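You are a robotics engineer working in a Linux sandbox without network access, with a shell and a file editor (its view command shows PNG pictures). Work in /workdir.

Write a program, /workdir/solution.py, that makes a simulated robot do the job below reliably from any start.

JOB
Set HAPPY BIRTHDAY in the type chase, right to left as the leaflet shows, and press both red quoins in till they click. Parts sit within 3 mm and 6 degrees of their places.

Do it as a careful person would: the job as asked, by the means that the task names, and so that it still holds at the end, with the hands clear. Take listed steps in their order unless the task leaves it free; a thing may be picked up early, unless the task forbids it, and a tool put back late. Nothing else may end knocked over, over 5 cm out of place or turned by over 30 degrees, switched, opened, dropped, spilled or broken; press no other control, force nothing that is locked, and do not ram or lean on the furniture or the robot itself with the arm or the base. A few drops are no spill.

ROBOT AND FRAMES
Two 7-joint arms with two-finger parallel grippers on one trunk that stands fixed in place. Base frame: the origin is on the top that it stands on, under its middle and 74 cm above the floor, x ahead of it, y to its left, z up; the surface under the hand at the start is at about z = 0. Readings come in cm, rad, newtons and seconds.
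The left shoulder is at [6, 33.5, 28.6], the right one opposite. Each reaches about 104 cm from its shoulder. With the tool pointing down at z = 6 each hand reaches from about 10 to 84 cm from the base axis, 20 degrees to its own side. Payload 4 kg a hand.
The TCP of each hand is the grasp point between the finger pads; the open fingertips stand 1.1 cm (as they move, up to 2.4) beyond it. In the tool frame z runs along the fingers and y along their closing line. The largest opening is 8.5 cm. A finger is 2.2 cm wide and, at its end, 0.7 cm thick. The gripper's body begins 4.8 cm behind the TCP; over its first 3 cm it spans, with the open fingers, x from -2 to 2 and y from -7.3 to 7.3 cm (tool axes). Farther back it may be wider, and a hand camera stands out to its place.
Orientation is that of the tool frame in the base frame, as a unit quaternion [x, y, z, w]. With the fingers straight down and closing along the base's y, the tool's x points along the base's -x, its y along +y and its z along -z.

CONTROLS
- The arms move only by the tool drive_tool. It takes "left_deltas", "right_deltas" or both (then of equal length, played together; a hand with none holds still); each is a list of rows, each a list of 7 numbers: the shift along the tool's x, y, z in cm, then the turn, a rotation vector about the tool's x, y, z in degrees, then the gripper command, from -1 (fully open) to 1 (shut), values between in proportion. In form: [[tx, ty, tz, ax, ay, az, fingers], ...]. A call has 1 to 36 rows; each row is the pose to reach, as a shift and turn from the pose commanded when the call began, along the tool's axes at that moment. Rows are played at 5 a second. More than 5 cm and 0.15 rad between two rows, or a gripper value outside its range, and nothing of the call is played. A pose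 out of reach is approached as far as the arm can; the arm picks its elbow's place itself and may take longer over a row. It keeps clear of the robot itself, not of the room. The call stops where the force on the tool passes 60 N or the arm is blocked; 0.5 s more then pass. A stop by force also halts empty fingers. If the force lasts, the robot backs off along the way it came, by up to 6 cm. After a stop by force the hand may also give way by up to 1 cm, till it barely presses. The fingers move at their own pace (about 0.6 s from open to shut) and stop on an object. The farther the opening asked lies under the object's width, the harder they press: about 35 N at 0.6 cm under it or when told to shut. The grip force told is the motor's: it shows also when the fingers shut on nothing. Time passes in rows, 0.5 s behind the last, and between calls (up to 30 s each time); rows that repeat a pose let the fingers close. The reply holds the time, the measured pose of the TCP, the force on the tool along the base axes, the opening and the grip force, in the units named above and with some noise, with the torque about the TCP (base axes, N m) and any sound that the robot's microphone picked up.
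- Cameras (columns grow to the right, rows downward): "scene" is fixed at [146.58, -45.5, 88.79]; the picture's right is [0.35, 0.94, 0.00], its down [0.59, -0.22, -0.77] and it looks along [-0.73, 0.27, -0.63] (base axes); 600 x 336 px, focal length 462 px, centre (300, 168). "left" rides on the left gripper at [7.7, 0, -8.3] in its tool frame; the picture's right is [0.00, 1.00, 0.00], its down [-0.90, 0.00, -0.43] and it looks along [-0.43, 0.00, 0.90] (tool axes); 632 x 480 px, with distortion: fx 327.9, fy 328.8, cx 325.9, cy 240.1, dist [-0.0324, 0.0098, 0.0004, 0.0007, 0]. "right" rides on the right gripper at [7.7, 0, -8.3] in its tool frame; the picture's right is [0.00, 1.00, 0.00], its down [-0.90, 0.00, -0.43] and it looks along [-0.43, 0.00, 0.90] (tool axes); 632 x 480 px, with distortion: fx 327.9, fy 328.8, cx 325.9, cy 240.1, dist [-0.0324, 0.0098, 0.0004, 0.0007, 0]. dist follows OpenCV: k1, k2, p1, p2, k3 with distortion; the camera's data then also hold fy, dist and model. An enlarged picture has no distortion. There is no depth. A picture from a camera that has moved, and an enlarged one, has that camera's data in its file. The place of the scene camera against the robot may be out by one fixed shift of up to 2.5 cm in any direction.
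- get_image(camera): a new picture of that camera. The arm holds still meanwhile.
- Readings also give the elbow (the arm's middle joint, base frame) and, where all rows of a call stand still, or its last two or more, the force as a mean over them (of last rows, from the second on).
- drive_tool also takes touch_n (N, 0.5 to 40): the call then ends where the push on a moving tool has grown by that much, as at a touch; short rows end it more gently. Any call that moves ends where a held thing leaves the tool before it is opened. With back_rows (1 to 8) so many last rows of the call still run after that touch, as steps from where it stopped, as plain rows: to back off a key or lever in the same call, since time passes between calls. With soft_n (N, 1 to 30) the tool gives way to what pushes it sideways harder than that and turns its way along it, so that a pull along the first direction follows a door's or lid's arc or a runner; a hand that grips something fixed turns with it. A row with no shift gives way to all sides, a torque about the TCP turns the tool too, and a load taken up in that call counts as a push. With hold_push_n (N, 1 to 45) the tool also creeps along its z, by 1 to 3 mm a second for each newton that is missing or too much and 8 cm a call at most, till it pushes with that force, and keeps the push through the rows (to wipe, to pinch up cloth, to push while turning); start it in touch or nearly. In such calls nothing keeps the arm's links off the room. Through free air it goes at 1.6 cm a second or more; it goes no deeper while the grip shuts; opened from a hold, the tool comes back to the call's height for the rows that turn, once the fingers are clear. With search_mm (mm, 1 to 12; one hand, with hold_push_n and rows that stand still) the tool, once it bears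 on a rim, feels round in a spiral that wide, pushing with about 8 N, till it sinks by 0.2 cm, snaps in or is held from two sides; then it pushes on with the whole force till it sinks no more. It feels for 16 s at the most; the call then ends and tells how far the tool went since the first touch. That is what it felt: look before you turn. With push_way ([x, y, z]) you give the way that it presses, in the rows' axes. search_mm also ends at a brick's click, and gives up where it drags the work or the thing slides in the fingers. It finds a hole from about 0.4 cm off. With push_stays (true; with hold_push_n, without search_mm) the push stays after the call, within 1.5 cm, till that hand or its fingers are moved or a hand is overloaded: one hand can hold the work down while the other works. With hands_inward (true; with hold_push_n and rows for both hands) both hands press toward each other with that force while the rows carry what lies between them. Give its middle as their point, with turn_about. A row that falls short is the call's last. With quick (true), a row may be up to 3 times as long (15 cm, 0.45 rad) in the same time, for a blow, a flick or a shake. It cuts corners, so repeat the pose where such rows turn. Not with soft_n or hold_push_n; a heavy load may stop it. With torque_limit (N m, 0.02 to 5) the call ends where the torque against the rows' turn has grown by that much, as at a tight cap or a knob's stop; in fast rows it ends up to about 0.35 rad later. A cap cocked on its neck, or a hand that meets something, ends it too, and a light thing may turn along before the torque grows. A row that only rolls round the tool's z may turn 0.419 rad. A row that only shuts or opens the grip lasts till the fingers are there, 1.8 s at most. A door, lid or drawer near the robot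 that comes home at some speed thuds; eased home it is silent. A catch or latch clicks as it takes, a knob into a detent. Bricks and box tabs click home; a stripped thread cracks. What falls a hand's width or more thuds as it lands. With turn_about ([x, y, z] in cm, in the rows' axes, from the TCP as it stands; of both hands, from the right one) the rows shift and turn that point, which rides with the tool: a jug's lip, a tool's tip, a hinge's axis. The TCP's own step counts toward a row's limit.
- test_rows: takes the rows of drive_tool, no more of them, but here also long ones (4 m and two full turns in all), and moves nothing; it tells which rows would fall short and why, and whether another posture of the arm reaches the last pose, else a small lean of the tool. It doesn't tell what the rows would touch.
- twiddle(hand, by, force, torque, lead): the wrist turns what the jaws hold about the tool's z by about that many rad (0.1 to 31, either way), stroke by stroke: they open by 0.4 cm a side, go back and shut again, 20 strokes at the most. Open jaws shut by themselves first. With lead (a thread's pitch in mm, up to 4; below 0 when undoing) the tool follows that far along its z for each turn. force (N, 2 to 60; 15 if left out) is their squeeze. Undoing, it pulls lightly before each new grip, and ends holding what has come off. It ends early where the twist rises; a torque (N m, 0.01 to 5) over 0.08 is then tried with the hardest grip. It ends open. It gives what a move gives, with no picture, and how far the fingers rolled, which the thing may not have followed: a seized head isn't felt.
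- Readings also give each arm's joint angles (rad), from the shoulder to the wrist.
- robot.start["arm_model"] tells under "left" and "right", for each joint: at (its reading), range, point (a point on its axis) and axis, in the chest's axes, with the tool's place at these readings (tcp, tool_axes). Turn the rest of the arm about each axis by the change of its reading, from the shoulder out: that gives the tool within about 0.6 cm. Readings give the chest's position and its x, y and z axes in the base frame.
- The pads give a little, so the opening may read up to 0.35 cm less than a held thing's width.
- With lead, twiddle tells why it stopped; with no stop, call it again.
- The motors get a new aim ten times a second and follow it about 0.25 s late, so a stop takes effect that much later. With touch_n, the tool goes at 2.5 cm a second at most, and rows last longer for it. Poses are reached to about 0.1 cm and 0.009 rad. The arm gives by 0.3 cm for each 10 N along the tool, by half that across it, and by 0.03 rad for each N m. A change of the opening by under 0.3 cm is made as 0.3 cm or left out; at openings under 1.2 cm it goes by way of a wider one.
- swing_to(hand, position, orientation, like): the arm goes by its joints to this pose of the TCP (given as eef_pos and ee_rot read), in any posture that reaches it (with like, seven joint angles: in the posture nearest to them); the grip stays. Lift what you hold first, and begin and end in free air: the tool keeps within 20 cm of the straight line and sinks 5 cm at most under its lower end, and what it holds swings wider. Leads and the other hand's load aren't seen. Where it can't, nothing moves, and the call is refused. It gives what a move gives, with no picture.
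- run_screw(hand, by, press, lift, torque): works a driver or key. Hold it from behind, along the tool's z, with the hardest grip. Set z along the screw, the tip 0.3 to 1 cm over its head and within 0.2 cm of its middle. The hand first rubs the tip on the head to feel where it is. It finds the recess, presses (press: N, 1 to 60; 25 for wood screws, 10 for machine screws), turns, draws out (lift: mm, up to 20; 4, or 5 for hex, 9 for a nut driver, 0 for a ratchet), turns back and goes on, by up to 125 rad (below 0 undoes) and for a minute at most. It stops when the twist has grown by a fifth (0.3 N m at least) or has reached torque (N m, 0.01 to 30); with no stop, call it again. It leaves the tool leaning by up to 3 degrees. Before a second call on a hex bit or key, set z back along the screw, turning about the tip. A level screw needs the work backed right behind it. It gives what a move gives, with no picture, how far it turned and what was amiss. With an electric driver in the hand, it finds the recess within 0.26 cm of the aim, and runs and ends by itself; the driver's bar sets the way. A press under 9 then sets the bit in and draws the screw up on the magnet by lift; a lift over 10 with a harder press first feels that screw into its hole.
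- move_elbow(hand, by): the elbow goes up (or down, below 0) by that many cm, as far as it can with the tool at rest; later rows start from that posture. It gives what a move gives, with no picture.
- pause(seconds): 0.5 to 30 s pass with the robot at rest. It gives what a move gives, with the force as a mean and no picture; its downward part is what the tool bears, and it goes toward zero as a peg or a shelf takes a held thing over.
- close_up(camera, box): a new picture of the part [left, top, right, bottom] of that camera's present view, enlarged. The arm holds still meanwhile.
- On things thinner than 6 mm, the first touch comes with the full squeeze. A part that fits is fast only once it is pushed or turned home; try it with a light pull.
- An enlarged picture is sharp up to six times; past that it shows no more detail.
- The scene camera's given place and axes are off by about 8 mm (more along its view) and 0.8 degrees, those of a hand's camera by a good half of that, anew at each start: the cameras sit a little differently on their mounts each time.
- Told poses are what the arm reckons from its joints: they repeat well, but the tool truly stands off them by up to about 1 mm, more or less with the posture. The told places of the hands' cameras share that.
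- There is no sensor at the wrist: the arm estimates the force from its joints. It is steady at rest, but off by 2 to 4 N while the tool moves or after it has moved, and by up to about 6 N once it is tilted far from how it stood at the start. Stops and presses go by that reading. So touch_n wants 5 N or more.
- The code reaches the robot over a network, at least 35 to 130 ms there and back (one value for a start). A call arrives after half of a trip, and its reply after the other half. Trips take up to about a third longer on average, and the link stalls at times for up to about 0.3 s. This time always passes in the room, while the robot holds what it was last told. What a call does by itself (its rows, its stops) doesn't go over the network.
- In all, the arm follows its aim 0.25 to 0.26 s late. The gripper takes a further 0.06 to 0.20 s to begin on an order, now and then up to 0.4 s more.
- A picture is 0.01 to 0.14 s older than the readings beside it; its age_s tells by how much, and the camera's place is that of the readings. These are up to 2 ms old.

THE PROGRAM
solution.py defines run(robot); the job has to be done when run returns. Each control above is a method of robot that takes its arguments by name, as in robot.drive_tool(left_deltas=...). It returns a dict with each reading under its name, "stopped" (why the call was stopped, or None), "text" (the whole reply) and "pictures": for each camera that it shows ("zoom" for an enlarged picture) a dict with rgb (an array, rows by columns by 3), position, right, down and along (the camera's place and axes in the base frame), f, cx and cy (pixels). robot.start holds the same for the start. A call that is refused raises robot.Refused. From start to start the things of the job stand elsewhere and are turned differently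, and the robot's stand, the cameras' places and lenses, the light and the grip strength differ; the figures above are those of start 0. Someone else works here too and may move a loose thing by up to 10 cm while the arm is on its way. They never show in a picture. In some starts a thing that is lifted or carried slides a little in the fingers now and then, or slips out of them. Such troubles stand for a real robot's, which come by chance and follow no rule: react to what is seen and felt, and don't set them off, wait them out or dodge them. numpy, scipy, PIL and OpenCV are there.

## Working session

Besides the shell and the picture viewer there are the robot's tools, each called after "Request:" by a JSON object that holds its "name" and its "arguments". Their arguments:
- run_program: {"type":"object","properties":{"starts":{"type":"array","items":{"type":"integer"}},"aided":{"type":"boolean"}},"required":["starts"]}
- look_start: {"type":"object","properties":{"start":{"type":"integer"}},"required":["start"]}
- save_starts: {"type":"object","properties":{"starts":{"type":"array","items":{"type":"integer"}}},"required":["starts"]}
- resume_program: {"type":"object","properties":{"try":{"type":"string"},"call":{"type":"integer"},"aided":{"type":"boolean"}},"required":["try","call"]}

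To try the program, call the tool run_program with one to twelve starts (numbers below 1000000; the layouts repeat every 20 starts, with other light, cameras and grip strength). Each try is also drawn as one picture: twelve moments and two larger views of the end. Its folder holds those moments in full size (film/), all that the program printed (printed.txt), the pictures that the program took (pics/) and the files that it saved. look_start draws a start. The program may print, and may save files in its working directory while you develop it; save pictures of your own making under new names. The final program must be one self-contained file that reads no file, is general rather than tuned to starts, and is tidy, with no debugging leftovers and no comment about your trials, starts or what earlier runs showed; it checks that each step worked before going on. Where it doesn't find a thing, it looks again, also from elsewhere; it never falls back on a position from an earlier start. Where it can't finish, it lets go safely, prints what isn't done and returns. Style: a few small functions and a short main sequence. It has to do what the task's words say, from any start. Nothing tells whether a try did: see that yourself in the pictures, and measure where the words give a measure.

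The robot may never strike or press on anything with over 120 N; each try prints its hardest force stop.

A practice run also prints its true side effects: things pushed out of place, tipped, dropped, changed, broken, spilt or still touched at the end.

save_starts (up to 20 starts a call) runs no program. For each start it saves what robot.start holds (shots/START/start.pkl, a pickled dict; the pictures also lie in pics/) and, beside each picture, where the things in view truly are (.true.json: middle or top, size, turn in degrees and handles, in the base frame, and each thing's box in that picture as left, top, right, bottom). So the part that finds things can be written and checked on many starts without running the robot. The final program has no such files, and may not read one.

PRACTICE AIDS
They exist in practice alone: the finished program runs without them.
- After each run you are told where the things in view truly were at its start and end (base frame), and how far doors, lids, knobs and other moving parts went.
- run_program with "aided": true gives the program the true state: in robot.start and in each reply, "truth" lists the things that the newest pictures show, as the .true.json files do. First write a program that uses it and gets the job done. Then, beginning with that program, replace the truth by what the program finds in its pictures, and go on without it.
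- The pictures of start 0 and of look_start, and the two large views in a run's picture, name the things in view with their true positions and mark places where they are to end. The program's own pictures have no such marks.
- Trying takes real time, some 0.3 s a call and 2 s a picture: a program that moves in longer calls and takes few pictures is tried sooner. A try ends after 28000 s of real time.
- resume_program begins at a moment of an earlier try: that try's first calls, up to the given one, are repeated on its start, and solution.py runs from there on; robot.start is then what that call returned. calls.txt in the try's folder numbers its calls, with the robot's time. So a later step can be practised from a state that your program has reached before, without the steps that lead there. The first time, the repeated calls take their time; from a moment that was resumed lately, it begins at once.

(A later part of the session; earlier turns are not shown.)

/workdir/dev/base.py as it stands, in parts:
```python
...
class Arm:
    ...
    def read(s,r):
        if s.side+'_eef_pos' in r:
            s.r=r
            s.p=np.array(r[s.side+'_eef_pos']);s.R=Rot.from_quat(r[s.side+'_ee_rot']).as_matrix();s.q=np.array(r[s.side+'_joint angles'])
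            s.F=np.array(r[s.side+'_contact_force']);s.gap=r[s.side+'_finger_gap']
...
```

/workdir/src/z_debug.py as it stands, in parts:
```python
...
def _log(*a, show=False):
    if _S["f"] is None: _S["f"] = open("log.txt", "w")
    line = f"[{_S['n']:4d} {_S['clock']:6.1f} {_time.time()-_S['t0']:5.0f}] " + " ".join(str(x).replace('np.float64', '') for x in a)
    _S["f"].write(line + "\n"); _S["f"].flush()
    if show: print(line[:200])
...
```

Request:
{"name": "run_program", "arguments": {"starts": [140,141,142,143,150,151,152,157,158,159], "aided": true}}

```text
start 140: the program ran to its end; ended at 707 s after 511 calls; force stops 0; side effects: none; picture: runs/026_start140/film.png
truly, at the start (base frame, cm): wooden letter h block middle [53.7, -17.4, 1.2], turned 104.0 degrees; wooden letter a block middle [60.6, -16.0, 1.2], turned 124.0 degrees; wooden letter p block middle [64.0, 5.0, 1.2], turned 53.0 degrees; wooden letter p block middle [50.2, 5.9, 1.2], turned -25.0 degrees; wooden letter y block middle [77.7, 8.6, 1.2], turned 82.0 degrees; wooden letter b block middle [79.6, -13.1, 1.2], turned -168.0 degrees; wooden letter i block middle [35.6, -16.0, 1.2], turned 114.0 degrees; wooden letter r block middle [92.4, -6.4, 1.2], turned -128.0 degrees; wooden letter t block middle [41.2, -23.3, 1.2], turned -17.0 degrees; wooden letter h block middle [57.0, 10.3, 1.2], turned -163.0 degrees; wooden letter d block middle [17.3, -1.0, 1.2], turned -176.0 degrees; wooden letter a block middle [41.9, -3.1, 1.2], turned -6.0 degrees; wooden letter y block middle [29.2, 8.5, 1.2], turned 34.0 degrees; red quoin middle [71.9, 1.3, 1.0], turned -169.0 degrees; red quoin middle [77.8, -30.4, 1.0], turned -63.0 degrees; type leaflet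 middle [55.7, 25.5, 13.3], turned 4.0 degrees
truly, at the end (base frame, cm): wooden letter h block middle [59.7, -3.2, 2.0], turned 0.0 degrees; wooden letter a block middle [52.1, -8.8, 2.0], turned 0.0 degrees; wooden letter p block middle [54.3, -3.2, 2.0], turned 0.0 degrees; wooden letter p block middle [55.9, -3.2, 2.0], turned 0.0 degrees; wooden letter y block middle [50.1, -8.8, 2.0], turned 0.0 degrees; wooden letter b block middle [62.2, -8.8, 2.0], turned 0.0 degrees; wooden letter i block middle [60.9, -8.8, 2.0], turned 0.0 degrees; wooden letter r block middle [59.5, -8.8, 2.0], turned 0.0 degrees; wooden letter t block middle [57.7, -8.8, 2.0], turned 0.0 degrees; wooden letter h block middle [55.9, -8.8, 2.0], turned 0.0 degrees; wooden letter d block middle [54.1, -8.8, 2.0], turned 0.0 degrees; wooden letter a block middle [57.8, -3.2, 2.0], turned 0.0 degrees; wooden letter y block middle [52.4, -3.2, 2.0], turned 0.0 degrees; red quoin middle [50.4, -3.2, 1.8], turned -180.0 degrees; red quoin middle [47.9, -8.8, 1.8], turned 0.0 degrees; type leaflet middle [55.7, 25.5, 13.3], turned 4.0 degrees
[  66  106.1    81] TROUBLE the part couldn't be gripped and lifted [41.7  -3.02  3.49]
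[ 395  533.8   403] TROUBLE the part slipped out of the fingers [ 74.74 -10.36   8.75]
[ 511  706.5   530] END [6, 9]

start 141: the program ran to its end; ended at 740 s after 475 calls; force stops 0; side effects: none; picture: runs/026_start141/film.png
truly, at the start (base frame, cm): wooden letter h block middle [52.3, 6.9, 1.2], turned 109.0 degrees; wooden letter a block middle [83.9, -1.0, 1.2], turned -59.0 degrees; wooden letter p block middle [28.3, 16.6, 1.2], turned 29.0 degrees; wooden letter p block middle [26.8, 8.3, 1.2], turned 175.0 degrees; wooden letter y block middle [65.5, 4.1, 1.2], turned -1.0 degrees; wooden letter b block middle [79.6, -18.2, 1.2], turned 57.0 degrees; wooden letter i block middle [28.3, -17.5, 1.2], turned -103.0 degrees; wooden letter r block middle [82.7, 5.9, 1.2], turned -55.0 degrees; wooden letter t block middle [38.5, 2.3, 1.2], turned -120.0 degrees; wooden letter h block middle [67.2, -15.0, 1.2], turned 74.0 degrees; wooden letter d block middle [30.4, -3.2, 1.2], turned -103.0 degrees; wooden letter a block middle [59.0, 9.0, 1.2], turned -90.0 degrees; wooden letter y block middle [34.9, -8.8, 1.2], turned -123.0 degrees; red quoin middle [55.4, -29.3, 1.0], turned 138.0 degrees; red quoin middle [73.4, -16.2, 1.0], turned 130.0 degrees; type leaflet middle [54.3, 25.6, 13.3], turned 12.0 degrees
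truly, at the end (base frame, cm): wooden letter h block middle [59.7, -3.2, 2.0], turned 0.0 degrees; wooden letter a block middle [52.1, -8.8, 2.0], turned 0.0 degrees; wooden letter p block middle [54.3, -3.2, 2.0], turned 0.0 degrees; wooden letter p block middle [55.9, -3.2, 2.0], turned 0.0 degrees; wooden letter y block middle [50.1, -8.8, 2.0], turned 0.0 degrees; wooden letter b block middle [62.2, -8.8, 2.0], turned 0.0 degrees; wooden letter i block middle [60.8, -8.8, 2.0], turned 0.0 degrees; wooden letter r block middle [59.4, -8.8, 2.0], turned 0.0 degrees; wooden letter t block middle [57.7, -8.8, 2.0], turned 0.0 degrees; wooden letter h block middle [55.9, -8.8, 2.0], turned 0.0 degrees; wooden letter d block middle [54.0, -8.8, 2.0], turned 0.0 degrees; wooden letter a block middle [57.8, -3.2, 2.0], turned 0.0 degrees; wooden letter y block middle [52.4, -3.2, 2.0], turned 0.0 degrees; red quoin middle [50.4, -3.2, 1.8], turned 180.0 degrees; red quoin middle [47.9, -8.8, 1.8], turned 180.0 degrees; type leaflet middle [54.3, 25.6, 13.3], turned 12.0 degrees
[ 114  190.3   140] TROUBLE the part slipped out of the fingers [46.31 -4.12  9.88]
[ 475  740.2   530] END [6, 9]

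start 142: the program ran to its end; ended at 666 s after 470 calls; force stops 0; side effects: none; picture: runs/026_start142/film.png
truly, at the start (base frame, cm): wooden letter h block middle [58.9, 6.0, 1.2], turned 38.0 degrees; wooden letter a block middle [63.6, 6.5, 1.2], turned -143.0 degrees; wooden letter p block middle [16.6, -13.5, 1.2], turned -157.0 degrees; wooden letter p block middle [63.8, -14.0, 1.2], turned -152.0 degrees; wooden letter y block middle [87.9, 4.0, 1.2], turned 8.0 degrees; wooden letter b block middle [94.2, 1.0, 1.2], turned 67.0 degrees; wooden letter i block middle [48.3, 1.2, 1.2], turned 85.0 degrees; wooden letter r block middle [57.6, -26.4, 1.2], turned 46.0 degrees; wooden letter t block middle [45.6, -19.3, 1.2], turned 44.0 degrees; wooden letter h block middle [40.8, -7.9, 1.2], turned 177.0 degrees; wooden letter d block middle [31.9, -10.9, 1.2], turned -106.0 degrees; wooden letter a block middle [45.9, -24.3, 1.2], turned 155.0 degrees; wooden letter y block middle [25.1, 0.0, 1.2], turned 147.0 degrees; red quoin middle [80.7, -4.7, 1.0], turned -165.0 degrees; red quoin middle [77.1, -14.4, 1.0], turned 148.0 degrees; type leaflet middle [62.2, 23.8, 13.3], turned -13.0 degrees
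truly, at the end (base frame, cm): wooden letter h block middle [55.9, -8.8, 2.0], turned 0.0 degrees; wooden letter a block middle [52.0, -8.8, 2.0], turned 0.0 degrees; wooden letter p block middle [55.9, -3.2, 2.0], turned 0.0 degrees; wooden letter p block middle [54.3, -3.2, 2.0], turned 0.0 degrees; wooden letter y block middle [50.0, -8.8, 2.0], turned 0.0 degrees; wooden letter b block middle [62.2, -8.8, 2.0], turned 0.0 degrees; wooden letter i block middle [60.8, -8.8, 2.0], turned 0.0 degrees; wooden letter r block middle [59.4, -8.8, 2.0], turned 0.0 degrees; wooden letter t block middle [57.7, -8.8, 2.0], turned 0.0 degrees; wooden letter h block middle [59.7, -3.2, 2.0], turned 0.0 degrees; wooden letter d block middle [54.0, -8.8, 2.0], turned 0.0 degrees; wooden letter a block middle [57.8, -3.2, 2.0], turned 0.0 degrees; wooden letter y block middle [52.4, -3.2, 2.0], turned 0.0 degrees; red quoin middle [50.4, -3.2, 1.8], turned -180.0 degrees; red quoin middle [47.9, -8.8, 1.8], turned -180.0 degrees; type leaflet middle [62.2, 23.8, 13.3], turned -13.0 degrees
[  46   70.2    54] TROUBLE the part couldn't be gripped and lifted [41.06 -7.96  3.54]
[ 470  665.7   485] END [6, 9]

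start 143: the program ran to its end; ended at 685 s after 449 calls; force stops 0; side effects: none; picture: runs/026_start143/film.png
truly, at the start (base frame, cm): wooden letter h block middle [58.4, -18.9, 1.2], turned 74.0 degrees; wooden letter a block middle [75.2, -0.3, 1.2], turned -93.0 degrees; wooden letter p block middle [14.7, -13.3, 1.2], turned -142.0 degrees; wooden letter p block middle [41.4, -21.4, 1.2], turned -140.0 degrees; wooden letter y block middle [85.2, 3.2, 1.2], turned 116.0 degrees; wooden letter b block middle [56.6, -24.4, 1.2], turned -168.0 degrees; wooden letter i block middle [30.0, -14.3, 1.2], turned 2.0 degrees; wooden letter r block middle [50.9, -16.1, 1.2], turned -115.0 degrees; wooden letter t block middle [65.1, 3.6, 1.2], turned 91.0 degrees; wooden letter h block middle [73.3, -23.7, 1.2], turned 47.0 degrees; wooden letter d block middle [56.7, 3.2, 1.2], turned 78.0 degrees; wooden letter a block middle [41.7, 1.9, 1.2], turned -158.0 degrees; wooden letter y block middle [40.1, -11.5, 1.2], turned 123.0 degrees; red quoin middle [71.7, 3.9, 1.0], turned -124.0 degrees; red quoin middle [76.4, 7.2, 1.0], turned 161.0 degrees; type leaflet middle [46.6, 18.1, 13.3], turned 1.0 degrees
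truly, at the end (base frame, cm): wooden letter h block middle [59.7, -3.2, 2.0], turned 0.0 degrees; wooden letter a block middle [52.1, -8.8, 2.0], turned 0.0 degrees; wooden letter p block middle [54.3, -3.2, 2.0], turned 0.0 degrees; wooden letter p block middle [55.9, -3.2, 2.0], turned 0.0 degrees; wooden letter y block middle [50.0, -8.8, 2.0], turned 0.0 degrees; wooden letter b block middle [62.2, -8.8, 2.0], turned 0.0 degrees; wooden letter i block middle [60.9, -8.8, 2.0], turned -180.0 degrees; wooden letter r block middle [59.5, -8.8, 2.0], turned 0.0 degrees; wooden letter t block middle [57.7, -8.8, 2.0], turned 0.0 degrees; wooden letter h block middle [55.9, -8.8, 2.0], turned 0.0 degrees; wooden letter d block middle [54.1, -8.8, 2.0], turned 0.0 degrees; wooden letter a block middle [57.8, -3.2, 2.0], turned 0.0 degrees; wooden letter y block middle [52.5, -3.2, 2.0], turned 0.0 degrees; red quoin middle [50.4, -3.2, 1.8], turned 0.0 degrees; red quoin middle [47.9, -8.8, 1.8], turned 0.0 degrees; type leaflet middle [46.6, 18.1, 13.3], turned 1.0 degrees
[ 449  685.3   524] END [6, 9]

start 150: the program ran to its end; ended at 623 s after 441 calls; force stops 0; side effects: none; picture: runs/026_start150/film.png
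truly, at the start (base frame, cm): wooden letter h block middle [29.9, 9.4, 1.2], turned -54.0 degrees; wooden letter a block middle [78.4, -28.2, 1.2], turned 96.0 degrees; wooden letter p block middle [62.9, 3.6, 1.2], turned 49.0 degrees; wooden letter p block middle [22.2, -14.3, 1.2], turned 88.0 degrees; wooden letter y block middle [85.0, -5.9, 1.2], turned 72.0 degrees; wooden letter b block middle [67.5, -11.2, 1.2], turned 112.0 degrees; wooden letter i block middle [41.6, -22.7, 1.2], turned 64.0 degrees; wooden letter r block middle [70.3, -0.8, 1.2], turned -12.0 degrees; wooden letter t block middle [54.0, -21.9, 1.2], turned -137.0 degrees; wooden letter h block middle [56.9, 6.9, 1.2], turned 160.0 degrees; wooden letter d block middle [37.9, 4.0, 1.2], turned -110.0 degrees; wooden letter a block middle [32.5, -3.8, 1.2], turned 29.0 degrees; wooden letter y block middle [21.8, 2.0, 1.2], turned 13.0 degrees; red quoin middle [69.5, 5.6, 1.0], turned 60.0 degrees; red quoin middle [78.3, -7.1, 1.0], turned 130.0 degrees; type leaflet middle [62.7, 21.2, 13.3], turned -3.0 degrees
truly, at the end (base frame, cm): wooden letter h block middle [59.7, -3.3, 2.0], turned 0.0 degrees; wooden letter a block middle [52.1, -8.8, 2.0], turned 0.0 degrees; wooden letter p block middle [54.3, -3.2, 2.0], turned 0.0 degrees; wooden letter p block middle [55.9, -3.2, 2.0], turned 0.0 degrees; wooden letter y block middle [50.1, -8.8, 2.0], turned 0.0 degrees; wooden letter b block middle [62.2, -8.8, 2.0], turned 0.0 degrees; wooden letter i block middle [60.8, -8.8, 2.0], turned 0.0 degrees; wooden letter r block middle [59.4, -8.8, 2.0], turned 0.0 degrees; wooden letter t block middle [57.7, -8.8, 2.0], turned 0.0 degrees; wooden letter h block middle [55.9,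 -8.8, 2.0], turned 0.0 degrees; wooden letter d block middle [54.0, -8.8, 2.0], turned 0.0 degrees; wooden letter a block middle [57.8, -3.2, 2.0], turned 0.0 degrees; wooden letter y block middle [52.5, -3.2, 2.0], turned 0.0 degrees; red quoin middle [50.4, -3.2, 1.8], turned 180.0 degrees; red quoin middle [47.9, -8.8, 1.8], turned 180.0 degrees; type leaflet middle [62.7, 21.2, 13.3], turned -3.0 degrees
[ 441  623.4   457] END [6, 9]

start 151: the program ran to its end; ended at 685 s after 417 calls; force stops 0; side effects: none; picture: runs/026_start151/film.png
truly, at the start (base frame, cm): wooden letter h block middle [20.9, -11.5, 1.2], turned 158.0 degrees; wooden letter a block middle [42.2, -29.6, 1.2], turned -171.0 degrees; wooden letter p block middle [22.0, 12.9, 1.2], turned -76.0 degrees; wooden letter p block middle [39.2, 21.8, 1.2], turned -158.0 degrees; wooden letter y block middle [15.8, -24.0, 1.2], turned -87.0 degrees; wooden letter b block middle [31.1, -42.8, 1.2], turned 153.0 degrees; wooden letter i block middle [35.6, 29.0, 1.2], turned -104.0 degrees; wooden letter r block middle [32.0, -21.1, 1.2], turned 74.0 degrees; wooden letter t block middle [28.2, 13.7, 1.2], turned 19.0 degrees; wooden letter d block middle [18.9, -1.4, 1.2], turned 130.0 degrees; wooden letter a block middle [12.0, 5.4, 1.2], turned -141.0 degrees; wooden letter y block middle [25.3, 34.6, 1.2], turned 91.0 degrees; red quoin middle [36.5, -24.1, 1.0], turned 128.0 degrees; red quoin middle [17.5, -30.3, 1.0], turned 9.0 degrees; type leaflet middle [56.7, 0.9, 13.3], turned -78.0 degrees; wooden letter e block middle [23.1, -22.3, 1.2], turned -88.0 degrees
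truly, at the end (base frame, cm): wooden letter h block middle [26.2, -5.9, 2.0], turned -90.0 degrees; wooden letter a block middle [26.2, -2.0, 2.0], turned -90.0 degrees; wooden letter p block middle [31.8, -5.9, 2.0], turned -90.0 degrees; wooden letter p block middle [31.8, -4.3, 2.0], turned -90.0 degrees; wooden letter y block middle [26.2, 0.1, 2.0], turned -91.0 degrees; wooden letter b block middle [26.2, -12.2, 2.0], turned -90.0 degrees; wooden letter i block middle [26.2, -10.9, 2.0], turned -90.0 degrees; wooden letter r block middle [26.2, -9.5, 2.0], turned -90.0 degrees; wooden letter t block middle [26.2, -7.7, 2.0], turned -90.0 degrees; wooden letter h block middle [31.8, -9.7, 2.0], turned -90.0 degrees; wooden letter d block middle [26.2, -4.0, 2.0], turned -90.0 degrees; wooden letter a block middle [31.8, -7.8, 2.0], turned -90.0 degrees; wooden letter y block middle [31.8, -2.4, 2.0], turned -90.0 degrees; red quoin middle [31.8, -0.4, 1.8], turned 90.0 degrees; red quoin middle [26.2, 2.1, 1.8], turned -90.0 degrees
[ 417  685.3   474] END [6, 9]

start 152: the program ran to its end; ended at 596 s after 422 calls; force stops 0; side effects: none; picture: runs/026_start152/film.png
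truly, at the start (base frame, cm): wooden letter h block middle [54.7, 4.3, 1.2], turned 23.0 degrees; wooden letter a block middle [47.0, 1.6, 1.2], turned -6.0 degrees; wooden letter p block middle [22.6, -4.6, 1.2], turned 14.0 degrees; wooden letter p block middle [24.2, 6.5, 1.2], turned 3.0 degrees; wooden letter y block middle [77.6, 4.0, 1.2], turned -121.0 degrees; wooden letter b block middle [62.7, -30.2, 1.2], turned 67.0 degrees; wooden letter i block middle [39.3, -3.3, 1.2], turned -7.0 degrees; wooden letter r block middle [87.0, 11.2, 1.2], turned -139.0 degrees; wooden letter t block middle [33.9, -20.4, 1.2], turned -35.0 degrees; wooden letter h block middle [41.8, -12.3, 1.2], turned -147.0 degrees; wooden letter d block middle [44.6, -25.6, 1.2], turned 21.0 degrees; wooden letter a block middle [35.5, -10.1, 1.2], turned 58.0 degrees; wooden letter y block middle [30.7, -5.9, 1.2], turned 124.0 degrees; red quoin middle [59.2, -15.0, 1.0], turned 40.0 degrees; red quoin middle [83.8, -13.2, 1.0], turned 123.0 degrees; type leaflet middle [58.9, 21.9, 13.3], turned -3.0 degrees
truly, at the end (base frame, cm): wooden letter h block middle [55.9, -8.8, 2.0], turned 0.0 degrees; wooden letter a block middle [52.1, -8.8, 2.0], turned 0.0 degrees; wooden letter p block middle [54.3, -3.2, 2.0], turned 0.0 degrees; wooden letter p block middle [55.9, -3.2, 2.0], turned 0.0 degrees; wooden letter y block middle [50.1, -8.8, 2.0], turned 0.0 degrees; wooden letter b block middle [62.2, -8.8, 2.0], turned 0.0 degrees; wooden letter i block middle [60.8, -8.8, 2.0], turned 0.0 degrees; wooden letter r block middle [59.4, -8.8, 2.0], turned 0.0 degrees; wooden letter t block middle [57.7, -8.8, 2.0], turned 0.0 degrees; wooden letter h block middle [59.7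, -3.2, 2.0], turned 0.0 degrees; wooden letter d block middle [54.0, -8.8, 2.0], turned 0.0 degrees; wooden letter a block middle [57.8, -3.2, 2.0], turned 0.0 degrees; wooden letter y block middle [52.5, -3.2, 2.0], turned 0.0 degrees; red quoin middle [50.4, -3.2, 1.8], turned -180.0 degrees; red quoin middle [47.9, -8.8, 1.8], turned -180.0 degrees; type leaflet middle [58.9, 21.9, 13.3], turned -3.0 degrees
[ 422  595.9   439] END [6, 9]

start 157: the program ran to its end; ended at 633 s after 408 calls; force stops 0; side effects: none; picture: runs/026_start157/film.png
truly, at the start (base frame, cm): wooden letter h block middle [47.9, -15.8, 1.2], turned 103.0 degrees; wooden letter a block middle [52.2, 3.5, 1.2], turned -44.0 degrees; wooden letter p block middle [40.9, -3.8, 1.2], turned 101.0 degrees; wooden letter p block middle [57.3, 9.0, 1.2], turned 39.0 degrees; wooden letter y block middle [76.6, -7.3, 1.2], turned 6.0 degrees; wooden letter b block middle [62.5, 5.9, 1.2], turned 103.0 degrees; wooden letter i block middle [48.9, 7.8, 1.2], turned -62.0 degrees; wooden letter r block middle [86.9, -11.2, 1.2], turned 47.0 degrees; wooden letter t block middle [43.6, 2.5, 1.2], turned -35.0 degrees; wooden letter h block middle [72.5, 6.9, 1.2], turned -54.0 degrees; wooden letter d block middle [34.6, -11.7, 1.2], turned 169.0 degrees; wooden letter a block middle [31.4, -22.6, 1.2], turned -119.0 degrees; wooden letter y block middle [22.4, -15.8, 1.2], turned 168.0 degrees; red quoin middle [77.2, -15.4, 1.0], turned 151.0 degrees; red quoin middle [74.9, -22.3, 1.0], turned -4.0 degrees; type leaflet middle [48.5, 23.3, 13.3], turned 4.0 degrees
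truly, at the end (base frame, cm): wooden letter h block middle [59.7, -3.2, 2.0], turned 0.0 degrees; wooden letter a block middle [57.8, -3.2, 2.0], turned 0.0 degrees; wooden letter p block middle [55.9, -3.2, 2.0], turned 0.0 degrees; wooden letter p block middle [54.3, -3.2, 2.0], turned 0.0 degrees; wooden letter y block middle [50.0, -8.8, 2.0], turned 0.0 degrees; wooden letter b block middle [62.2, -8.8, 2.0], turned 0.0 degrees; wooden letter i block middle [60.8, -8.8, 2.0], turned -180.0 degrees; wooden letter r block middle [59.4, -8.8, 2.0], turned 0.0 degrees; wooden letter t block middle [57.7, -8.8, 2.0], turned 0.0 degrees; wooden letter h block middle [55.9, -8.8, 2.0], turned 0.0 degrees; wooden letter d block middle [54.0, -8.8, 2.0], turned 0.0 degrees; wooden letter a block middle [52.0, -8.8, 2.0], turned 0.0 degrees; wooden letter y block middle [52.4, -3.2, 2.0], turned 0.0 degrees; red quoin middle [50.4, -3.2, 1.8], turned 0.0 degrees; red quoin middle [47.9, -8.8, 1.8], turned 0.0 degrees; type leaflet middle [48.5, 23.3, 13.3], turned 4.0 degrees
[ 408  632.6   464] END [6, 9]

start 158: the program ran to its end; ended at 663 s after 435 calls; force stops 0; side effects: none; picture: runs/026_start158/film.png
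truly, at the start (base frame, cm): wooden letter h block middle [55.1, 2.5, 1.2], turned -97.0 degrees; wooden letter a block middle [47.4, -24.1, 1.2], turned -41.0 degrees; wooden letter p block middle [46.7, -17.7, 1.2], turned -124.0 degrees; wooden letter p block middle [23.2, 9.3, 1.2], turned 71.0 degrees; wooden letter y block middle [87.2, 3.1, 1.2], turned 54.0 degrees; wooden letter b block middle [82.6, -1.9, 1.2], turned 69.0 degrees; wooden letter i block middle [22.0, -11.0, 1.2], turned 179.0 degrees; wooden letter r block middle [69.6, -26.2, 1.2], turned 79.0 degrees; wooden letter t block middle [38.1, 7.3, 1.2], turned -173.0 degrees; wooden letter h block middle [68.4, -13.9, 1.2], turned 42.0 degrees; wooden letter d block middle [15.3, 12.8, 1.2], turned 131.0 degrees; wooden letter a block middle [29.0, -2.0, 1.2], turned 10.0 degrees; wooden letter y block middle [38.9, -7.5, 1.2], turned -87.0 degrees; red quoin middle [75.6, -3.5, 1.0], turned -107.0 degrees; red quoin middle [77.3, -9.4, 1.0], turned 67.0 degrees; type leaflet middle [55.6, 20.8, 13.3], turned 0.0 degrees
truly, at the end (base frame, cm): wooden letter h block middle [59.7, -3.2, 2.0], turned 0.0 degrees; wooden letter a block middle [52.1, -8.8, 2.0], turned 0.0 degrees; wooden letter p block middle [55.9, -3.2, 2.0], turned 0.0 degrees; wooden letter p block middle [54.3, -3.2, 2.0], turned 0.0 degrees; wooden letter y block middle [50.0, -8.8, 2.0], turned 0.0 degrees; wooden letter b block middle [62.2, -8.8, 2.0], turned 0.0 degrees; wooden letter i block middle [60.8, -8.8, 2.0], turned 180.0 degrees; wooden letter r block middle [59.4, -8.8, 2.0], turned 0.0 degrees; wooden letter t block middle [57.7, -8.8, 2.0], turned 0.0 degrees; wooden letter h block middle [55.9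, -8.8, 2.0], turned 0.0 degrees; wooden letter d block middle [54.0, -8.8, 2.0], turned 0.0 degrees; wooden letter a block middle [57.8, -3.2, 2.0], turned 0.0 degrees; wooden letter y block middle [52.5, -3.2, 2.0], turned 0.0 degrees; red quoin middle [47.9, -8.8, 1.8], turned 0.0 degrees; red quoin middle [50.4, -3.2, 1.8], turned -180.0 degrees; type leaflet middle [55.6, 20.8, 13.3], turned 0.0 degrees
[ 435  662.9   485] END [6, 9]

start 159: the program ran to its end; ended at 825 s after 528 calls; force stops 0; side effects: none; picture: runs/026_start159/film.png
truly, at the start (base frame, cm): wooden letter h block middle [56.3, -3.1, 1.2], turned 24.0 degrees; wooden letter a block middle [43.2, -3.2, 1.2], turned 160.0 degrees; wooden letter p block middle [79.4, 4.2, 1.2], turned -88.0 degrees; wooden letter p block middle [66.6, -10.3, 1.2], turned -57.0 degrees; wooden letter y block middle [49.6, 21.5, 1.2], turned 97.0 degrees; wooden letter b block middle [40.3, 7.2, 1.2], turned 64.0 degrees; wooden letter i block middle [61.5, -3.6, 1.2], turned -169.0 degrees; wooden letter r block middle [33.0, -6.5, 1.2], turned -125.0 degrees; wooden letter t block middle [73.5, 4.4, 1.2], turned 52.0 degrees; wooden letter h block middle [27.7, -2.4, 1.2], turned 135.0 degrees; wooden letter d block middle [73.5, 18.0, 1.2], turned -69.0 degrees; wooden letter a block middle [66.0, 26.4, 1.2], turned 39.0 degrees; wooden letter y block middle [78.3, -7.7, 1.2], turned 88.0 degrees; red quoin middle [38.9, 1.9, 1.0], turned -154.0 degrees; red quoin middle [42.0, 15.9, 1.0], turned 34.0 degrees; type leaflet middle [58.8, -24.8, 13.3], turned 180.0 degrees
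truly, at the end (base frame, cm): wooden letter h block middle [50.3, 3.2, 2.0], turned 180.0 degrees; wooden letter a block middle [52.2, 3.2, 2.0], turned 180.0 degrees; wooden letter p block middle [55.7, 3.2, 2.0], turned 180.0 degrees; wooden letter p block middle [54.1, 3.2, 2.0], turned 180.0 degrees; wooden letter y block middle [57.5, 3.2, 2.0], turned 180.0 degrees; wooden letter b block middle [47.8, 8.8, 2.0], turned 180.0 degrees; wooden letter i block middle [49.2, 8.8, 2.0], turned 0.0 degrees; wooden letter r block middle [50.6, 8.8, 2.0], turned -180.0 degrees; wooden letter t block middle [52.3, 8.8, 2.0], turned -180.0 degrees; wooden letter h block middle [54.1, 8.8, 2.0], turned -180.0 degrees; wooden letter d block middle [56.0, 8.8, 2.0], turned -180.0 degrees; wooden letter a block middle [58.0, 8.8, 2.0], turned 180.0 degrees; wooden letter y block middle [60.0, 8.8, 2.0], turned -180.0 degrees; red quoin middle [62.1, 8.8, 1.8], turned 0.0 degrees; red quoin middle [59.6, 3.2, 1.8], turned 180.0 degrees; type leaflet middle [58.8, -24.8, 13.3], turned 180.0 degrees
[ 349  517.1   392] TROUBLE the part slipped out of the fingers [64.3  20.95  8.59]
[ 422  621.6   472] TROUBLE the part slipped out of the fingers [47.04  2.28  8.67]
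[ 528  824.8   599] END [6, 9]
```

```bash
cd /workdir; cp -r src old/src_026; python3 dev/ins.py 26 | sed 's/np.float64//g'; dev/lg 026_start140 all | grep -B12 -A14 "couldn't be gripped" | cut -c1-200; dev/lg 026_start142 all | grep -B12 -A14 "couldn't be gripped" | cut -c1-200; ls runs/026_start140
```

```text
[  56   94.7    74] < set_part None ends [3.79 8.08]
[  56   94.7    74] > bring  A
[  57   97.1    75]     swing r [41.64 -2.99  8.35] err [ 0.02 -0.01  0.02] q [ 0.72  0.64  0.04  1.75 -0.04  0.75  2.38] gap 3.35 F [0.8 1.3 0.1]
[  58   98.1    76]     drive r [41.64 -2.99  8.35] at [-0.01 -0.02 -0.  ] F [0.8 1.1 0. ] gap 4.56  
[  58   98.1    76] < hover_over (G(right tw0 ln0 sh-0.23 pl1.1 direct) A[41.87 -3.01 -6.11]b0.0m0.03) 
[  60   98.1    77] < read_block A[41.9  -3.03 -5.98]b0.0m0.03 
[  61   98.1    77] > take  G(right tw0 ln0 sh-0.23 pl1.1 direct) A[41.9  -3.03 -5.98]b0.0m0.03
[  62   99.6    78]     drive r [41.64 -2.99  8.35] at [-0.01 -0.02 -0.  ] F [0.8 1.1 0. ] gap 3.48  
[  63  101.3    79]     drive r [41.68 -3.01  5.55] at [ 0.07 -0.06  0.12] F [ 0.3 -0.3  1.3] gap 3.48  
[  64  103.0    79]     drive r [41.68 -3.01  3.55] at [ 0.01 -0.04  0.05] F [ 1.1  0.4 -0.5] gap 3.48  t7
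[  65  104.9    80]     drive r [41.68 -3.01  3.55] at [ 0.02  0.   -0.05] F [ 1.1 -0.4  0.4] gap 0.0  
[  66  106.1    81]     drive r [41.68 -3.01  3.55] at [ 0.02 -0.01 -0.06] F [ 1.1 -0.4  0.5] gap 3.48  
[  66  106.1    81] TROUBLE the part couldn't be gripped and lifted [41.7  -3.02  3.49]
[  67  107.2    81]     drive r [41.68 -3.01  9.2 ] at [ 0.   -0.04  0.02] F [ 0.1  0.7 -0.4] gap 3.48  
[  67  107.2    81] > aim_camera  [41.7  -3.02  3.49] 26
[  68  109.6    83]     swing r [46.23 -5.64 17.01] err [0.07 0.01 0.  ] q [ 0.46  0.64  0.    1.44 -0.23  1.22  2.26] gap 3.48 F [-0.7  0.6  0. ]
[  69  110.7    83]     drive r [46.23 -5.64 17.01] at [-0.04  0.05  0.  ] F [-1.   0.3 -0.2] gap 8.53  
[  71  110.7    85] < read_block A[41.38  5.82 -3.49]b0.0m0.03 
[  72  110.7    86] < read_block P[ 50.11   5.89 -24.36]b0.0m0.04 
[  72  110.7    86] < read_block H[  56.95   10.3  -163.2 ]b0.0m0.04 
[  73  110.7    87] < read_block E[64.05  5.39 93.91]b0.0m0.33 
[  73  110.7    87] < look_down None None[ 71.89 -11.48   0.  ]b0.0m1.00[2.8 2.8] None[75.89  8.27  0.  ]b0.0m1.00[2.8 2.8] None[ 77.39 -29.48   0.  ]b0.0m1.00[2.8 2.8] None[ 78.89 -12.48   0.  ]b0.0m
[  73  110.7    87] > aim_camera  [54.96 -5.91 -0.  ] 26
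[  74  114.6    91]     swing r [ 57.57 -10.44  17.01] err [-0.01  0.01 -0.02] q [ 0.25  0.76 -0.04  1.22 -0.24  1.24  1.9 ] gap 8.53 F [ 0.3  0.7 -0.5]
[  76  114.6    92] < read_block P[63.94  5.   53.8 ]b0.0m0.03 
[  77  114.6    93] < read_block quoin[71.83  1.3  10.45]b0.0m0.00 
[  77  114.6    93] < measure_chase True [54.94 -5.95] -0.09 
[  36   56.9    49] < look_down None None[ 57.43 -26.01   0.  ]b0.0m1.00[2.8 2.8] None[58.68  6.49  0.  ]b0.0m1.00[2.8 2.8] None[63.43  7.24  0.  ]b0.0m1.00[2.8 2.8] None[ 63.68 -13.51   0.  ]b0.0m1.0
[  36   56.9    49] > bring  H
[  37   62.6    50]     swing r [41.05 -8.    8.35] err [-0.01 -0.   -0.03] q [ 0.62  0.59  0.01  1.87 -0.    0.69 -0.65] gap 8.53 F [-0.8 -2.5  2.2]
[  38   63.8    50]     drive r [41.05 -8.    8.35] at [ 0.   -0.   -0.01] F [-0.8 -2.3  1.9] gap 4.61  
[  38   63.8    50] < hover_over (G(right tw0 ln0 sh-0.33 pl1.1 direct) H[ 40.72  -7.98 177.39]b0.0m0.05) 
[  40   63.8    51] < read_block H[ 40.77  -7.93 177.52]b0.0m0.05 
[  41   63.8    51] > take  G(right tw0 ln0 sh-0.33 pl1.1 direct) H[ 40.77  -7.93 177.52]b0.0m0.05
[  42   65.5    52]     drive r [41.05 -8.    8.35] at [ 0. -0. -0.] F [-0.8 -2.5  1.9] gap 3.53  
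[  43   66.5    52]     drive r [41.1  -7.94  5.55] at [-0.   -0.03 -0.03] F [-0.1 -1.6  4. ] gap 3.53  
[  44   68.0    53]     drive r [41.1  -7.94  3.55] at [-0.04 -0.02 -0.02] F [-0.4 -0.2  2.1] gap 3.53  t7
[  45   69.0    54]     drive r [41.1  -7.94  3.55] at [-0.04 -0.02 -0.01] F [-0.5 -0.2  2.1] gap 0.0  
[  46   70.2    54]     drive r [41.1  -7.94  3.55] at [-0.04 -0.02 -0.01] F [-0.5 -0.3  2.2] gap 3.49  
[  46   70.2    54] TROUBLE the part couldn't be gripped and lifted [41.06 -7.96  3.54]
[  47   71.3    55]     drive r [41.1  -7.94  9.2 ] at [ 0.01 -0.02 -0.01] F [ 0.2 -0.7 -0.3] gap 3.49  
[  47   71.3    55] > aim_camera  [41.06 -7.96  3.54] 26
[  48   73.8    56]     swing r [ 36.53 -10.58  17.01] err [-0.04 -0.01  0.02] q [ 0.64  0.2  -0.02  2.18  0.09  0.5  -0.21] gap 3.49 F [-1.2 -0.1  1.2]
[  49   75.1    57]     drive r [ 36.53 -10.58  17.01] at [-0.03 -0.    0.01] F [-1.1 -0.3  1.2] gap 8.53  
[  51   75.1    58] < read_block H[ 36.99  -1.61 176.84]b0.0m0.03 
[  51   75.1    58] < look_down None None[ 57.43 -26.01   0.  ]b0.0m1.00[2.8 2.8] None[58.68  6.49  0.  ]b0.0m1.00[2.8 2.8] None[63.43  7.24  0.  ]b0.0m1.00[2.8 2.8] None[ 63.68 -13.51   0.  ]b0.0m1.0
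[  51   75.1    58] > aim_camera  [54.92 -6.01 -0.  ] 26
[  52   77.8    60]     swing r [50.39 -8.63 17.01] err [ 0.01  0.01 -0.06] q [ 0.49  0.45 -0.01  1.79 -0.01  0.64  0.04] gap 8.53 F [-2.4  0.   1.9]
[  54   77.8    61] < read_block I[48.18  1.22 84.67]b0.0m0.03 
[  55   77.8    62] < read_block P[  63.63  -14.01 -151.5 ]b0.0m0.05 
[  56   77.8    63] < read_block H[58.8   5.96 38.19]b0.0m0.03 
[  57   77.8    64] < read_block R[ 57.49 -26.43  45.97]b0.0m0.04 
[  57   77.8    64] < measure_chase True [54.89 -6.03] -0.02 
[  57   77.8    64] < look_down None None[63.43  7.24  0.  ]b0.0m1.00[2.8 2.8] None[ 72.18 -11.51   0.  ]b0.0m1.00[2.8 2.8] None[ 77.18 -14.01   0.  ]b0.0m1.00[2.8 2.8] None[80.93 -4.01  0.  ]b0.0m1.0
calls.txt
film
film.png
log.txt
pics
printed.txt
solution.py
state395.pkl
state66.pkl
Traceback (most recent call last):
  File "/workdir/dev/ins.py", line 19, in <module>
    E.append(np.r_[d[-3][1][:2], d[-2][1][:2], at[:2], (d[-2][0]-d[-3][0])[:2]])
                   ~^^^^
IndexError: list index out of range
```

View /workdir/runs/026_start159/film.png

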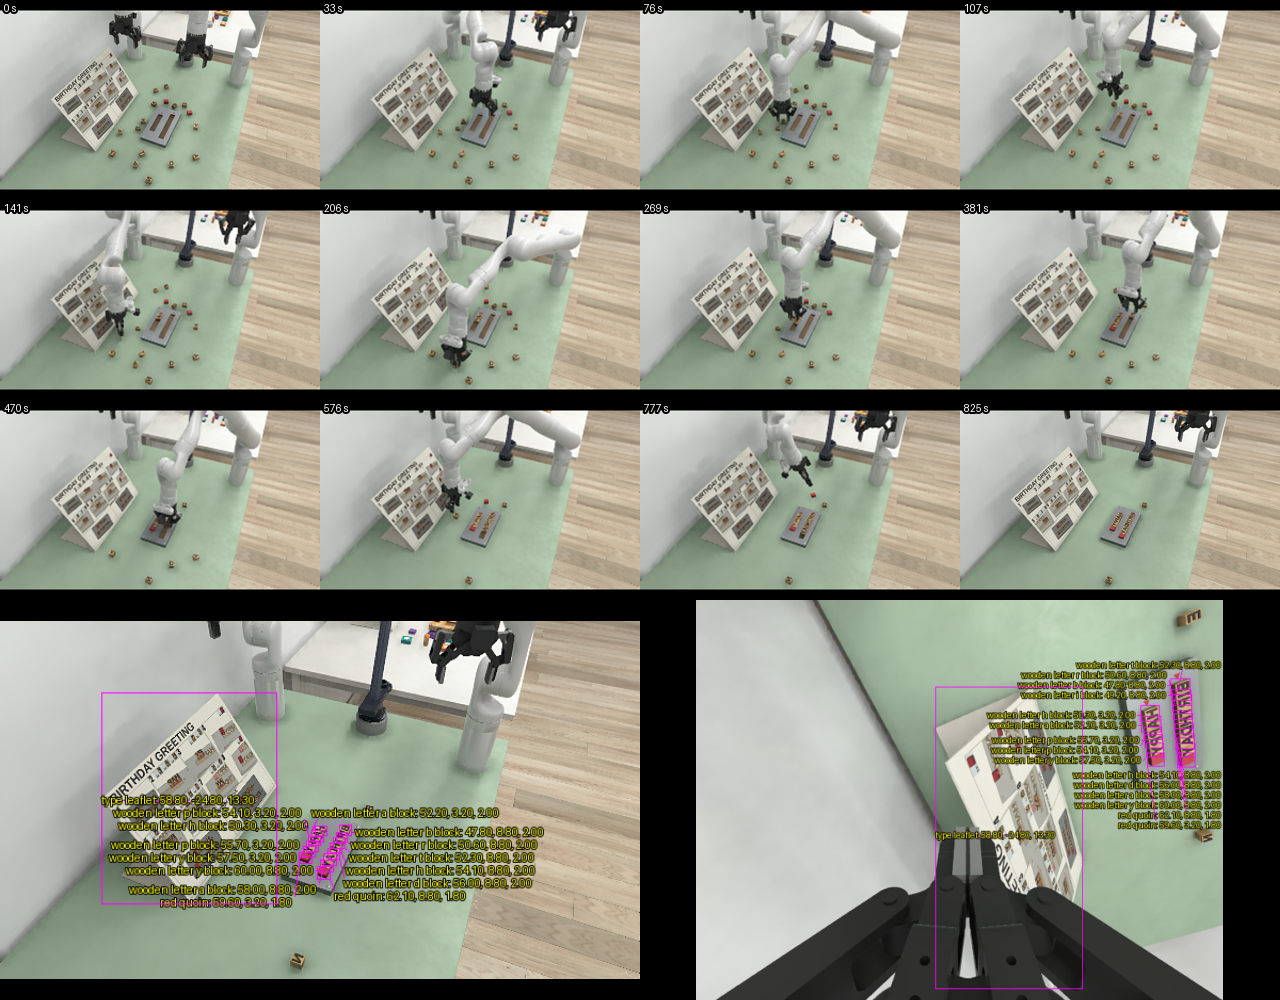

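```bash
cd /workdir && sed -i 's/E.append(np.r_\[d\[-3\].*/E.append(np.zeros(8))/' dev/ins.py && python3 dev/ins.py 26 2>/dev/null | sed 's/np.float64//g'; for s in 140 141 159; do dev/lg 026_start$s | grep -A3 "slipped" | grep "TRUTH\|TROUBLE" | cut -c1-220; done; grep -h "TEXT" runs/026*/log.txt | sed 's/^\[[^]]*\] *//' | sed 's/[0-9.-]\+/N/g' | sort | uniq -c | sort -rn | head -20; grep -h REFUSED runs/026*/log.txt | cut -c1-250 | head
```

```text
letters [((1, 'ok'), 125), ((2, 'ok'), 2), ((3, 'ok'), 3)]
quoin [((1, 'ok'), 14), ((2, 'ok'), 4), ((3, 'ok'), 1), ((9, 'ok'), 1)]
(True, 2, 'ok', '026_start140', [(6.07), (4.41)], '< lower_into_slot -7.09 asked -6.99 sideways -0.07', 'quoin off [ 0.17 -0.02  0.05] yaw 0.0 ti')
(True, 3, 'ok', '026_start143', [(6.45), (6.17), (4.5)], '< lower_into_slot -4.80 asked -4.60 sideways -0.06', 'quoin off [ 0.09  0.04 -0.02] yaw 0.0 ti')
(True, 9, 'ok', '026_start143', [(5.1), (5.18), (5.11), (5.36), (5.06), (5.26), (5.36), (5.11), (4.49)], '< lower_into_slot -6.95 asked -7.05 sideways -0.08', 'quoin off [ 0.06  0.03 -0.03] yaw 0.0 ti')
(True, 2, 'ok', '026_start150', [(6.17), (4.43)], '< lower_into_slot -4.66 asked -4.56 sideways -0.04', 'quoin off [-0.14  0.02  0.05] yaw 180.0 ')
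(True, 2, 'ok', '026_start158', [(6.31), (4.51)], '< lower_into_slot -4.67 asked -4.57 sideways -0.04', 'quoin off [ 0.02  0.05 -0.01] yaw -180.0')
(True, 2, 'ok', '026_start159', [(5.05), (4.48)], '< lower_into_slot -7.03 asked -7.03 sideways 0.10', 'quoin off [ 0.12 -0.08 -0.  ] yaw 0.0 ti')
172
std e1 0.0 e2 0.0 e3 0.0 corr e1,e3 nan final err with corr 0.0 after 2nd 0.0
[ 395  533.8   403] TROUBLE the part slipped out of the fingers [ 74.74 -10.36   8.75]
[ 397  535.4   404]   TRUTH [('y block', [76.6, -11.0, 1.0], -95.0, 90), ('e block', [72.3, -11.9, 1.2], 2.0, 0)]
[ 114  190.3   140] TROUBLE the part slipped out of the fingers [46.31 -4.12  9.88]
[ 116  192.0   141]   TRUTH [('p block', [38.3, -7.4, 0.8], -122.0, 90)]
[ 349  517.1   392] TROUBLE the part slipped out of the fingers [64.3  20.95  8.59]
[ 351  518.6   394]   TRUTH [('a block', [64.5, 21.9, 1.2], 75.0, 0)]
[ 422  621.6   472] TROUBLE the part slipped out of the fingers [47.04  2.28  8.67]
[ 424  623.1   473]   TRUTH [('h block', [50.3, 3.2, 2.0], 180.0, 0), ('red quoin', [43.4, -5.8, 1.0], 132.0, 180)]
     20 TEXT drive_tool ['heard: snap']
      3 TEXT swing_to ['stopped (left hand): the held thing left the tool; the commanded pose is now the measured one']
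      1 TEXT swing_to ['stopped (right hand): the held thing left the tool; the commanded pose is now the measured one']
[ 278  356.0   270]   REFUSED swing_to right [ 86.15 -24.58  15.67] it found no way there; nothing moved
[ 227  318.4   241]   REFUSED swing_to right [ 68.81 -18.61   7.69] it found no way there; nothing moved
```

```bash
cd /workdir && cat dev/cover.py dev/st.py; ls shots | head -70 | tr '\n' ' '; ls shots/0; nproc; free -g | head -2
```

```text
exec(open('/workdir/dev/st.py').read())
sc=state('runs/024_start104/state253.pkl')
G=[g for g in fetching_grasps(sc) if g.shift==0 and g.play>1 and round(np.degrees(g.twist))%30==0]
for x in range(104,-6,-4):
    row=''
    for y in range(60,-1,-3):
        n=sum(hover_posture(g,np.array([x,y,0.1]),0) is not None for g in G if apart([x,y],g.arm.shoulder)<20 or apart([x,y],g.arm.shoulder)>80 or g.lean==0)
        row+=f'{min(n,99):3d}' if n else '  .'
    print(f'{x:4d}',row)
print('    ',''.join(f'{y:3d}' for y in range(60,-1,-3)))
import pickle,time,sys,json,glob
exec(open('/workdir/dev/sol.py').read())
np.set_printoptions(precision=2,suppress=True,linewidth=160)
def load(path):
    j=json.load(open(path+'.json')); j={k:(np.array(v) if isinstance(v,list) else v) for k,v in j.items()}
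    j['rgb']=cv2.imread(path+'.png')[...,::-1].copy()
    return j
def state(path):
    d=pickle.load(open(path,'rb')); sc=Scene.__new__(Scene); sc.__dict__.update(d)
    sc.arms=[]
    for a in d['arms']:
        arm=Arm.__new__(Arm); arm.__dict__.update(a); sc.arms.append(arm)
    sc.arm=sc.arms[d['arm']]; sc.parts=[Part(**p) for p in d['parts']]
    return sc
0 1 10 11 12 13 14 15 16 17 18 19 2 3 4 5 6 7 8 9 pics
start.pkl
2
               total        used        free      shared  buff/cache   available
Mem:               3           0           3           0           0           3
```

```bash
cd /workdir && for f in runs/025*/log.txt runs/026*/log.txt; do echo -n "${f:5:12} "; grep "< survey" $f | cut -c20-140; done; ls shots/pics | head -8; python3 - <<'EOF'
import json,glob
f=sorted(glob.glob('/workdir/shots/pics/*true.json'))[0]
print(f); print(open(f).read()[:600])
EOF
```

```text
025_start124  < survey None chase [ 28.5  -10.5    4.75] leaflet [60.   -5.    4.68] table [ -8. -68.] [78. 55.] [35.22 11.09] [ 35.47
025_start125  < survey None chase [29.   -5.    4.75] leaflet [59.5  -7.    4.82] table [ -8. -68.] [78.5 61. ] [ 35.09 -22.01] [35.09
025_start126  < survey None chase [55. -6.  0.] leaflet [62.5  24.5  -0.21] table [ -8.  -42.5] [118.  43.] [ 36.95 -18.66] [39.2  -3.
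025_start127  < survey None chase [55.  -6.5  0. ] leaflet [59.   22.5  -0.03] table [ -8.  -42.5] [118.   42.5] [41.84  0.66] [43.84 
025_start128  < survey None chase [55.  -6.5  0. ] leaflet [59.   23.   -0.03] table [ -8.  -43.5] [118.  42.] [30.05  2.84] [31.55 -1
025_start129  < survey None chase [55. -6.  0.] leaflet [42.   21.5   0.14] table [ -8.  -42.5] [118.   43.5] [ 52.54 -22.02] [ 58.04 
025_start133  < survey None chase [29.   -5.    4.75] leaflet [61.   -2.    4.57] table [ -7.5 -68. ] [78.  60.5] [ 28.96 -22.93] [29.
025_start134  < survey None chase [55.  -5.5  0. ] leaflet [60.5  23.    0.03] table [ -8.  -42.5] [118.   43.5] [37.74 -3.28] [ 38.24
025_start135  < survey None chase [55.   -6.5   6.21] leaflet [51.5  23.5   6.28] table [ -8. -43.] [118.   42.5] [34.71 -0.29] [ 46.9
025_start136  < survey None chase [29.   -0.5   4.75] leaflet [58.5   4.    4.82] table [ -8.  -65.5] [78.5 65. ] [ 40.37 -11.33] [ 50
026_start140  < survey None chase [54.5 -6.   0. ] leaflet [55.5  25.5   0.07] table [ -8. -43.] [118.  43.] [ 41.64 -22.73] [42.14 -2
026_start141  < survey None chase [55.5 -6.5  0. ] leaflet [55.   25.5   0.21] table [ -8.5 -42.5] [118.  42.] [36.01 -8.81] [ 56.26 -
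026_start142  < survey None chase [54.5 -6.   0. ] leaflet [62.   24.5  -0.24] table [ -8.  -42.5] [118.   42.5] [40.68 -7.51] [ 45.43
026_start143  < survey None chase [55. -6.  0.] leaflet [46.   18.5   0.03] table [ -8.5 -43. ] [118.  44.] [ 41.7 -21.1] [ 51.2  -15.
026_start150  < survey None chase [54.  -5.5  0. ] leaflet [63.   22.   -0.07] table [ -8.  -42.5] [118.  43.] [ 40.82 -22.45] [ 53.32
026_start151  < survey None chase [29.   -5.    4.68] leaflet [57.5   0.5   4.92] table [ -7.5 -68. ] [78.5 60. ] [ 23.04 -21.9 ] [23.
026_start152  < survey None chase [55.  -5.5  0. ] leaflet [59.5  22.5  -0.07] table [ -8.  -41.5] [118.  43.] [ 34.22 -19.66] [35.72 
026_start157  < survey None chase [54.5 -6.5  0. ] leaflet [48.   23.    0.07] table [ -8.  -42.5] [118.  43.] [ 31.94 -22.82] [ 35.19
026_start158  < survey None chase [54.5 -6.   0. ] leaflet [56.  21.5  0. ] table [ -8.  -42.5] [118.  42.] [39.1  -6.97] [ 46.85 -17.
026_start159  < survey None chase [55.    6.5   3.14] leaflet [ 60.   -25.     3.14] table [ -8.  -42.5] [118.  43.] [28.57 -2.56] [33ls: cannot access 'shots/pics': No such file or directory
Traceback (most recent call last):
  File "<stdin>", line 2, in <module>
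IndexError: list index out of range
```

```bash
cd /workdir && ls -la shots/pics shots/0 shots/1 | head -30; find . -name "*.true.json" | head -5; find . -name "*.true.json" | wc -l
```

```text
shots/0:
total 2388
drwxr-xr-x  3 agent agent    4096 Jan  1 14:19 .
drwxr-xr-x 22 agent agent    4096 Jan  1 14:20 ..
drwxr-xr-x  2 agent agent    4096 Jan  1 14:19 pics
-rw-r--r--  1 agent agent 2429867 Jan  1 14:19 start.pkl

shots/1:
total 2388
drwxr-xr-x  3 agent agent    4096 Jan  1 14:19 .
drwxr-xr-x 22 agent agent    4096 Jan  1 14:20 ..
drwxr-xr-x  2 agent agent    4096 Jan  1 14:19 pics
-rw-r--r--  1 agent agent 2429852 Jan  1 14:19 start.pkl
./shots/3/pics/000_scene.true.json
./shots/3/pics/000_right.true.json
./shots/3/pics/000_left.true.json
./shots/8/pics/000_scene.true.json
./shots/8/pics/000_right.true.json
60ls: cannot access 'shots/pics': No such file or directory
```

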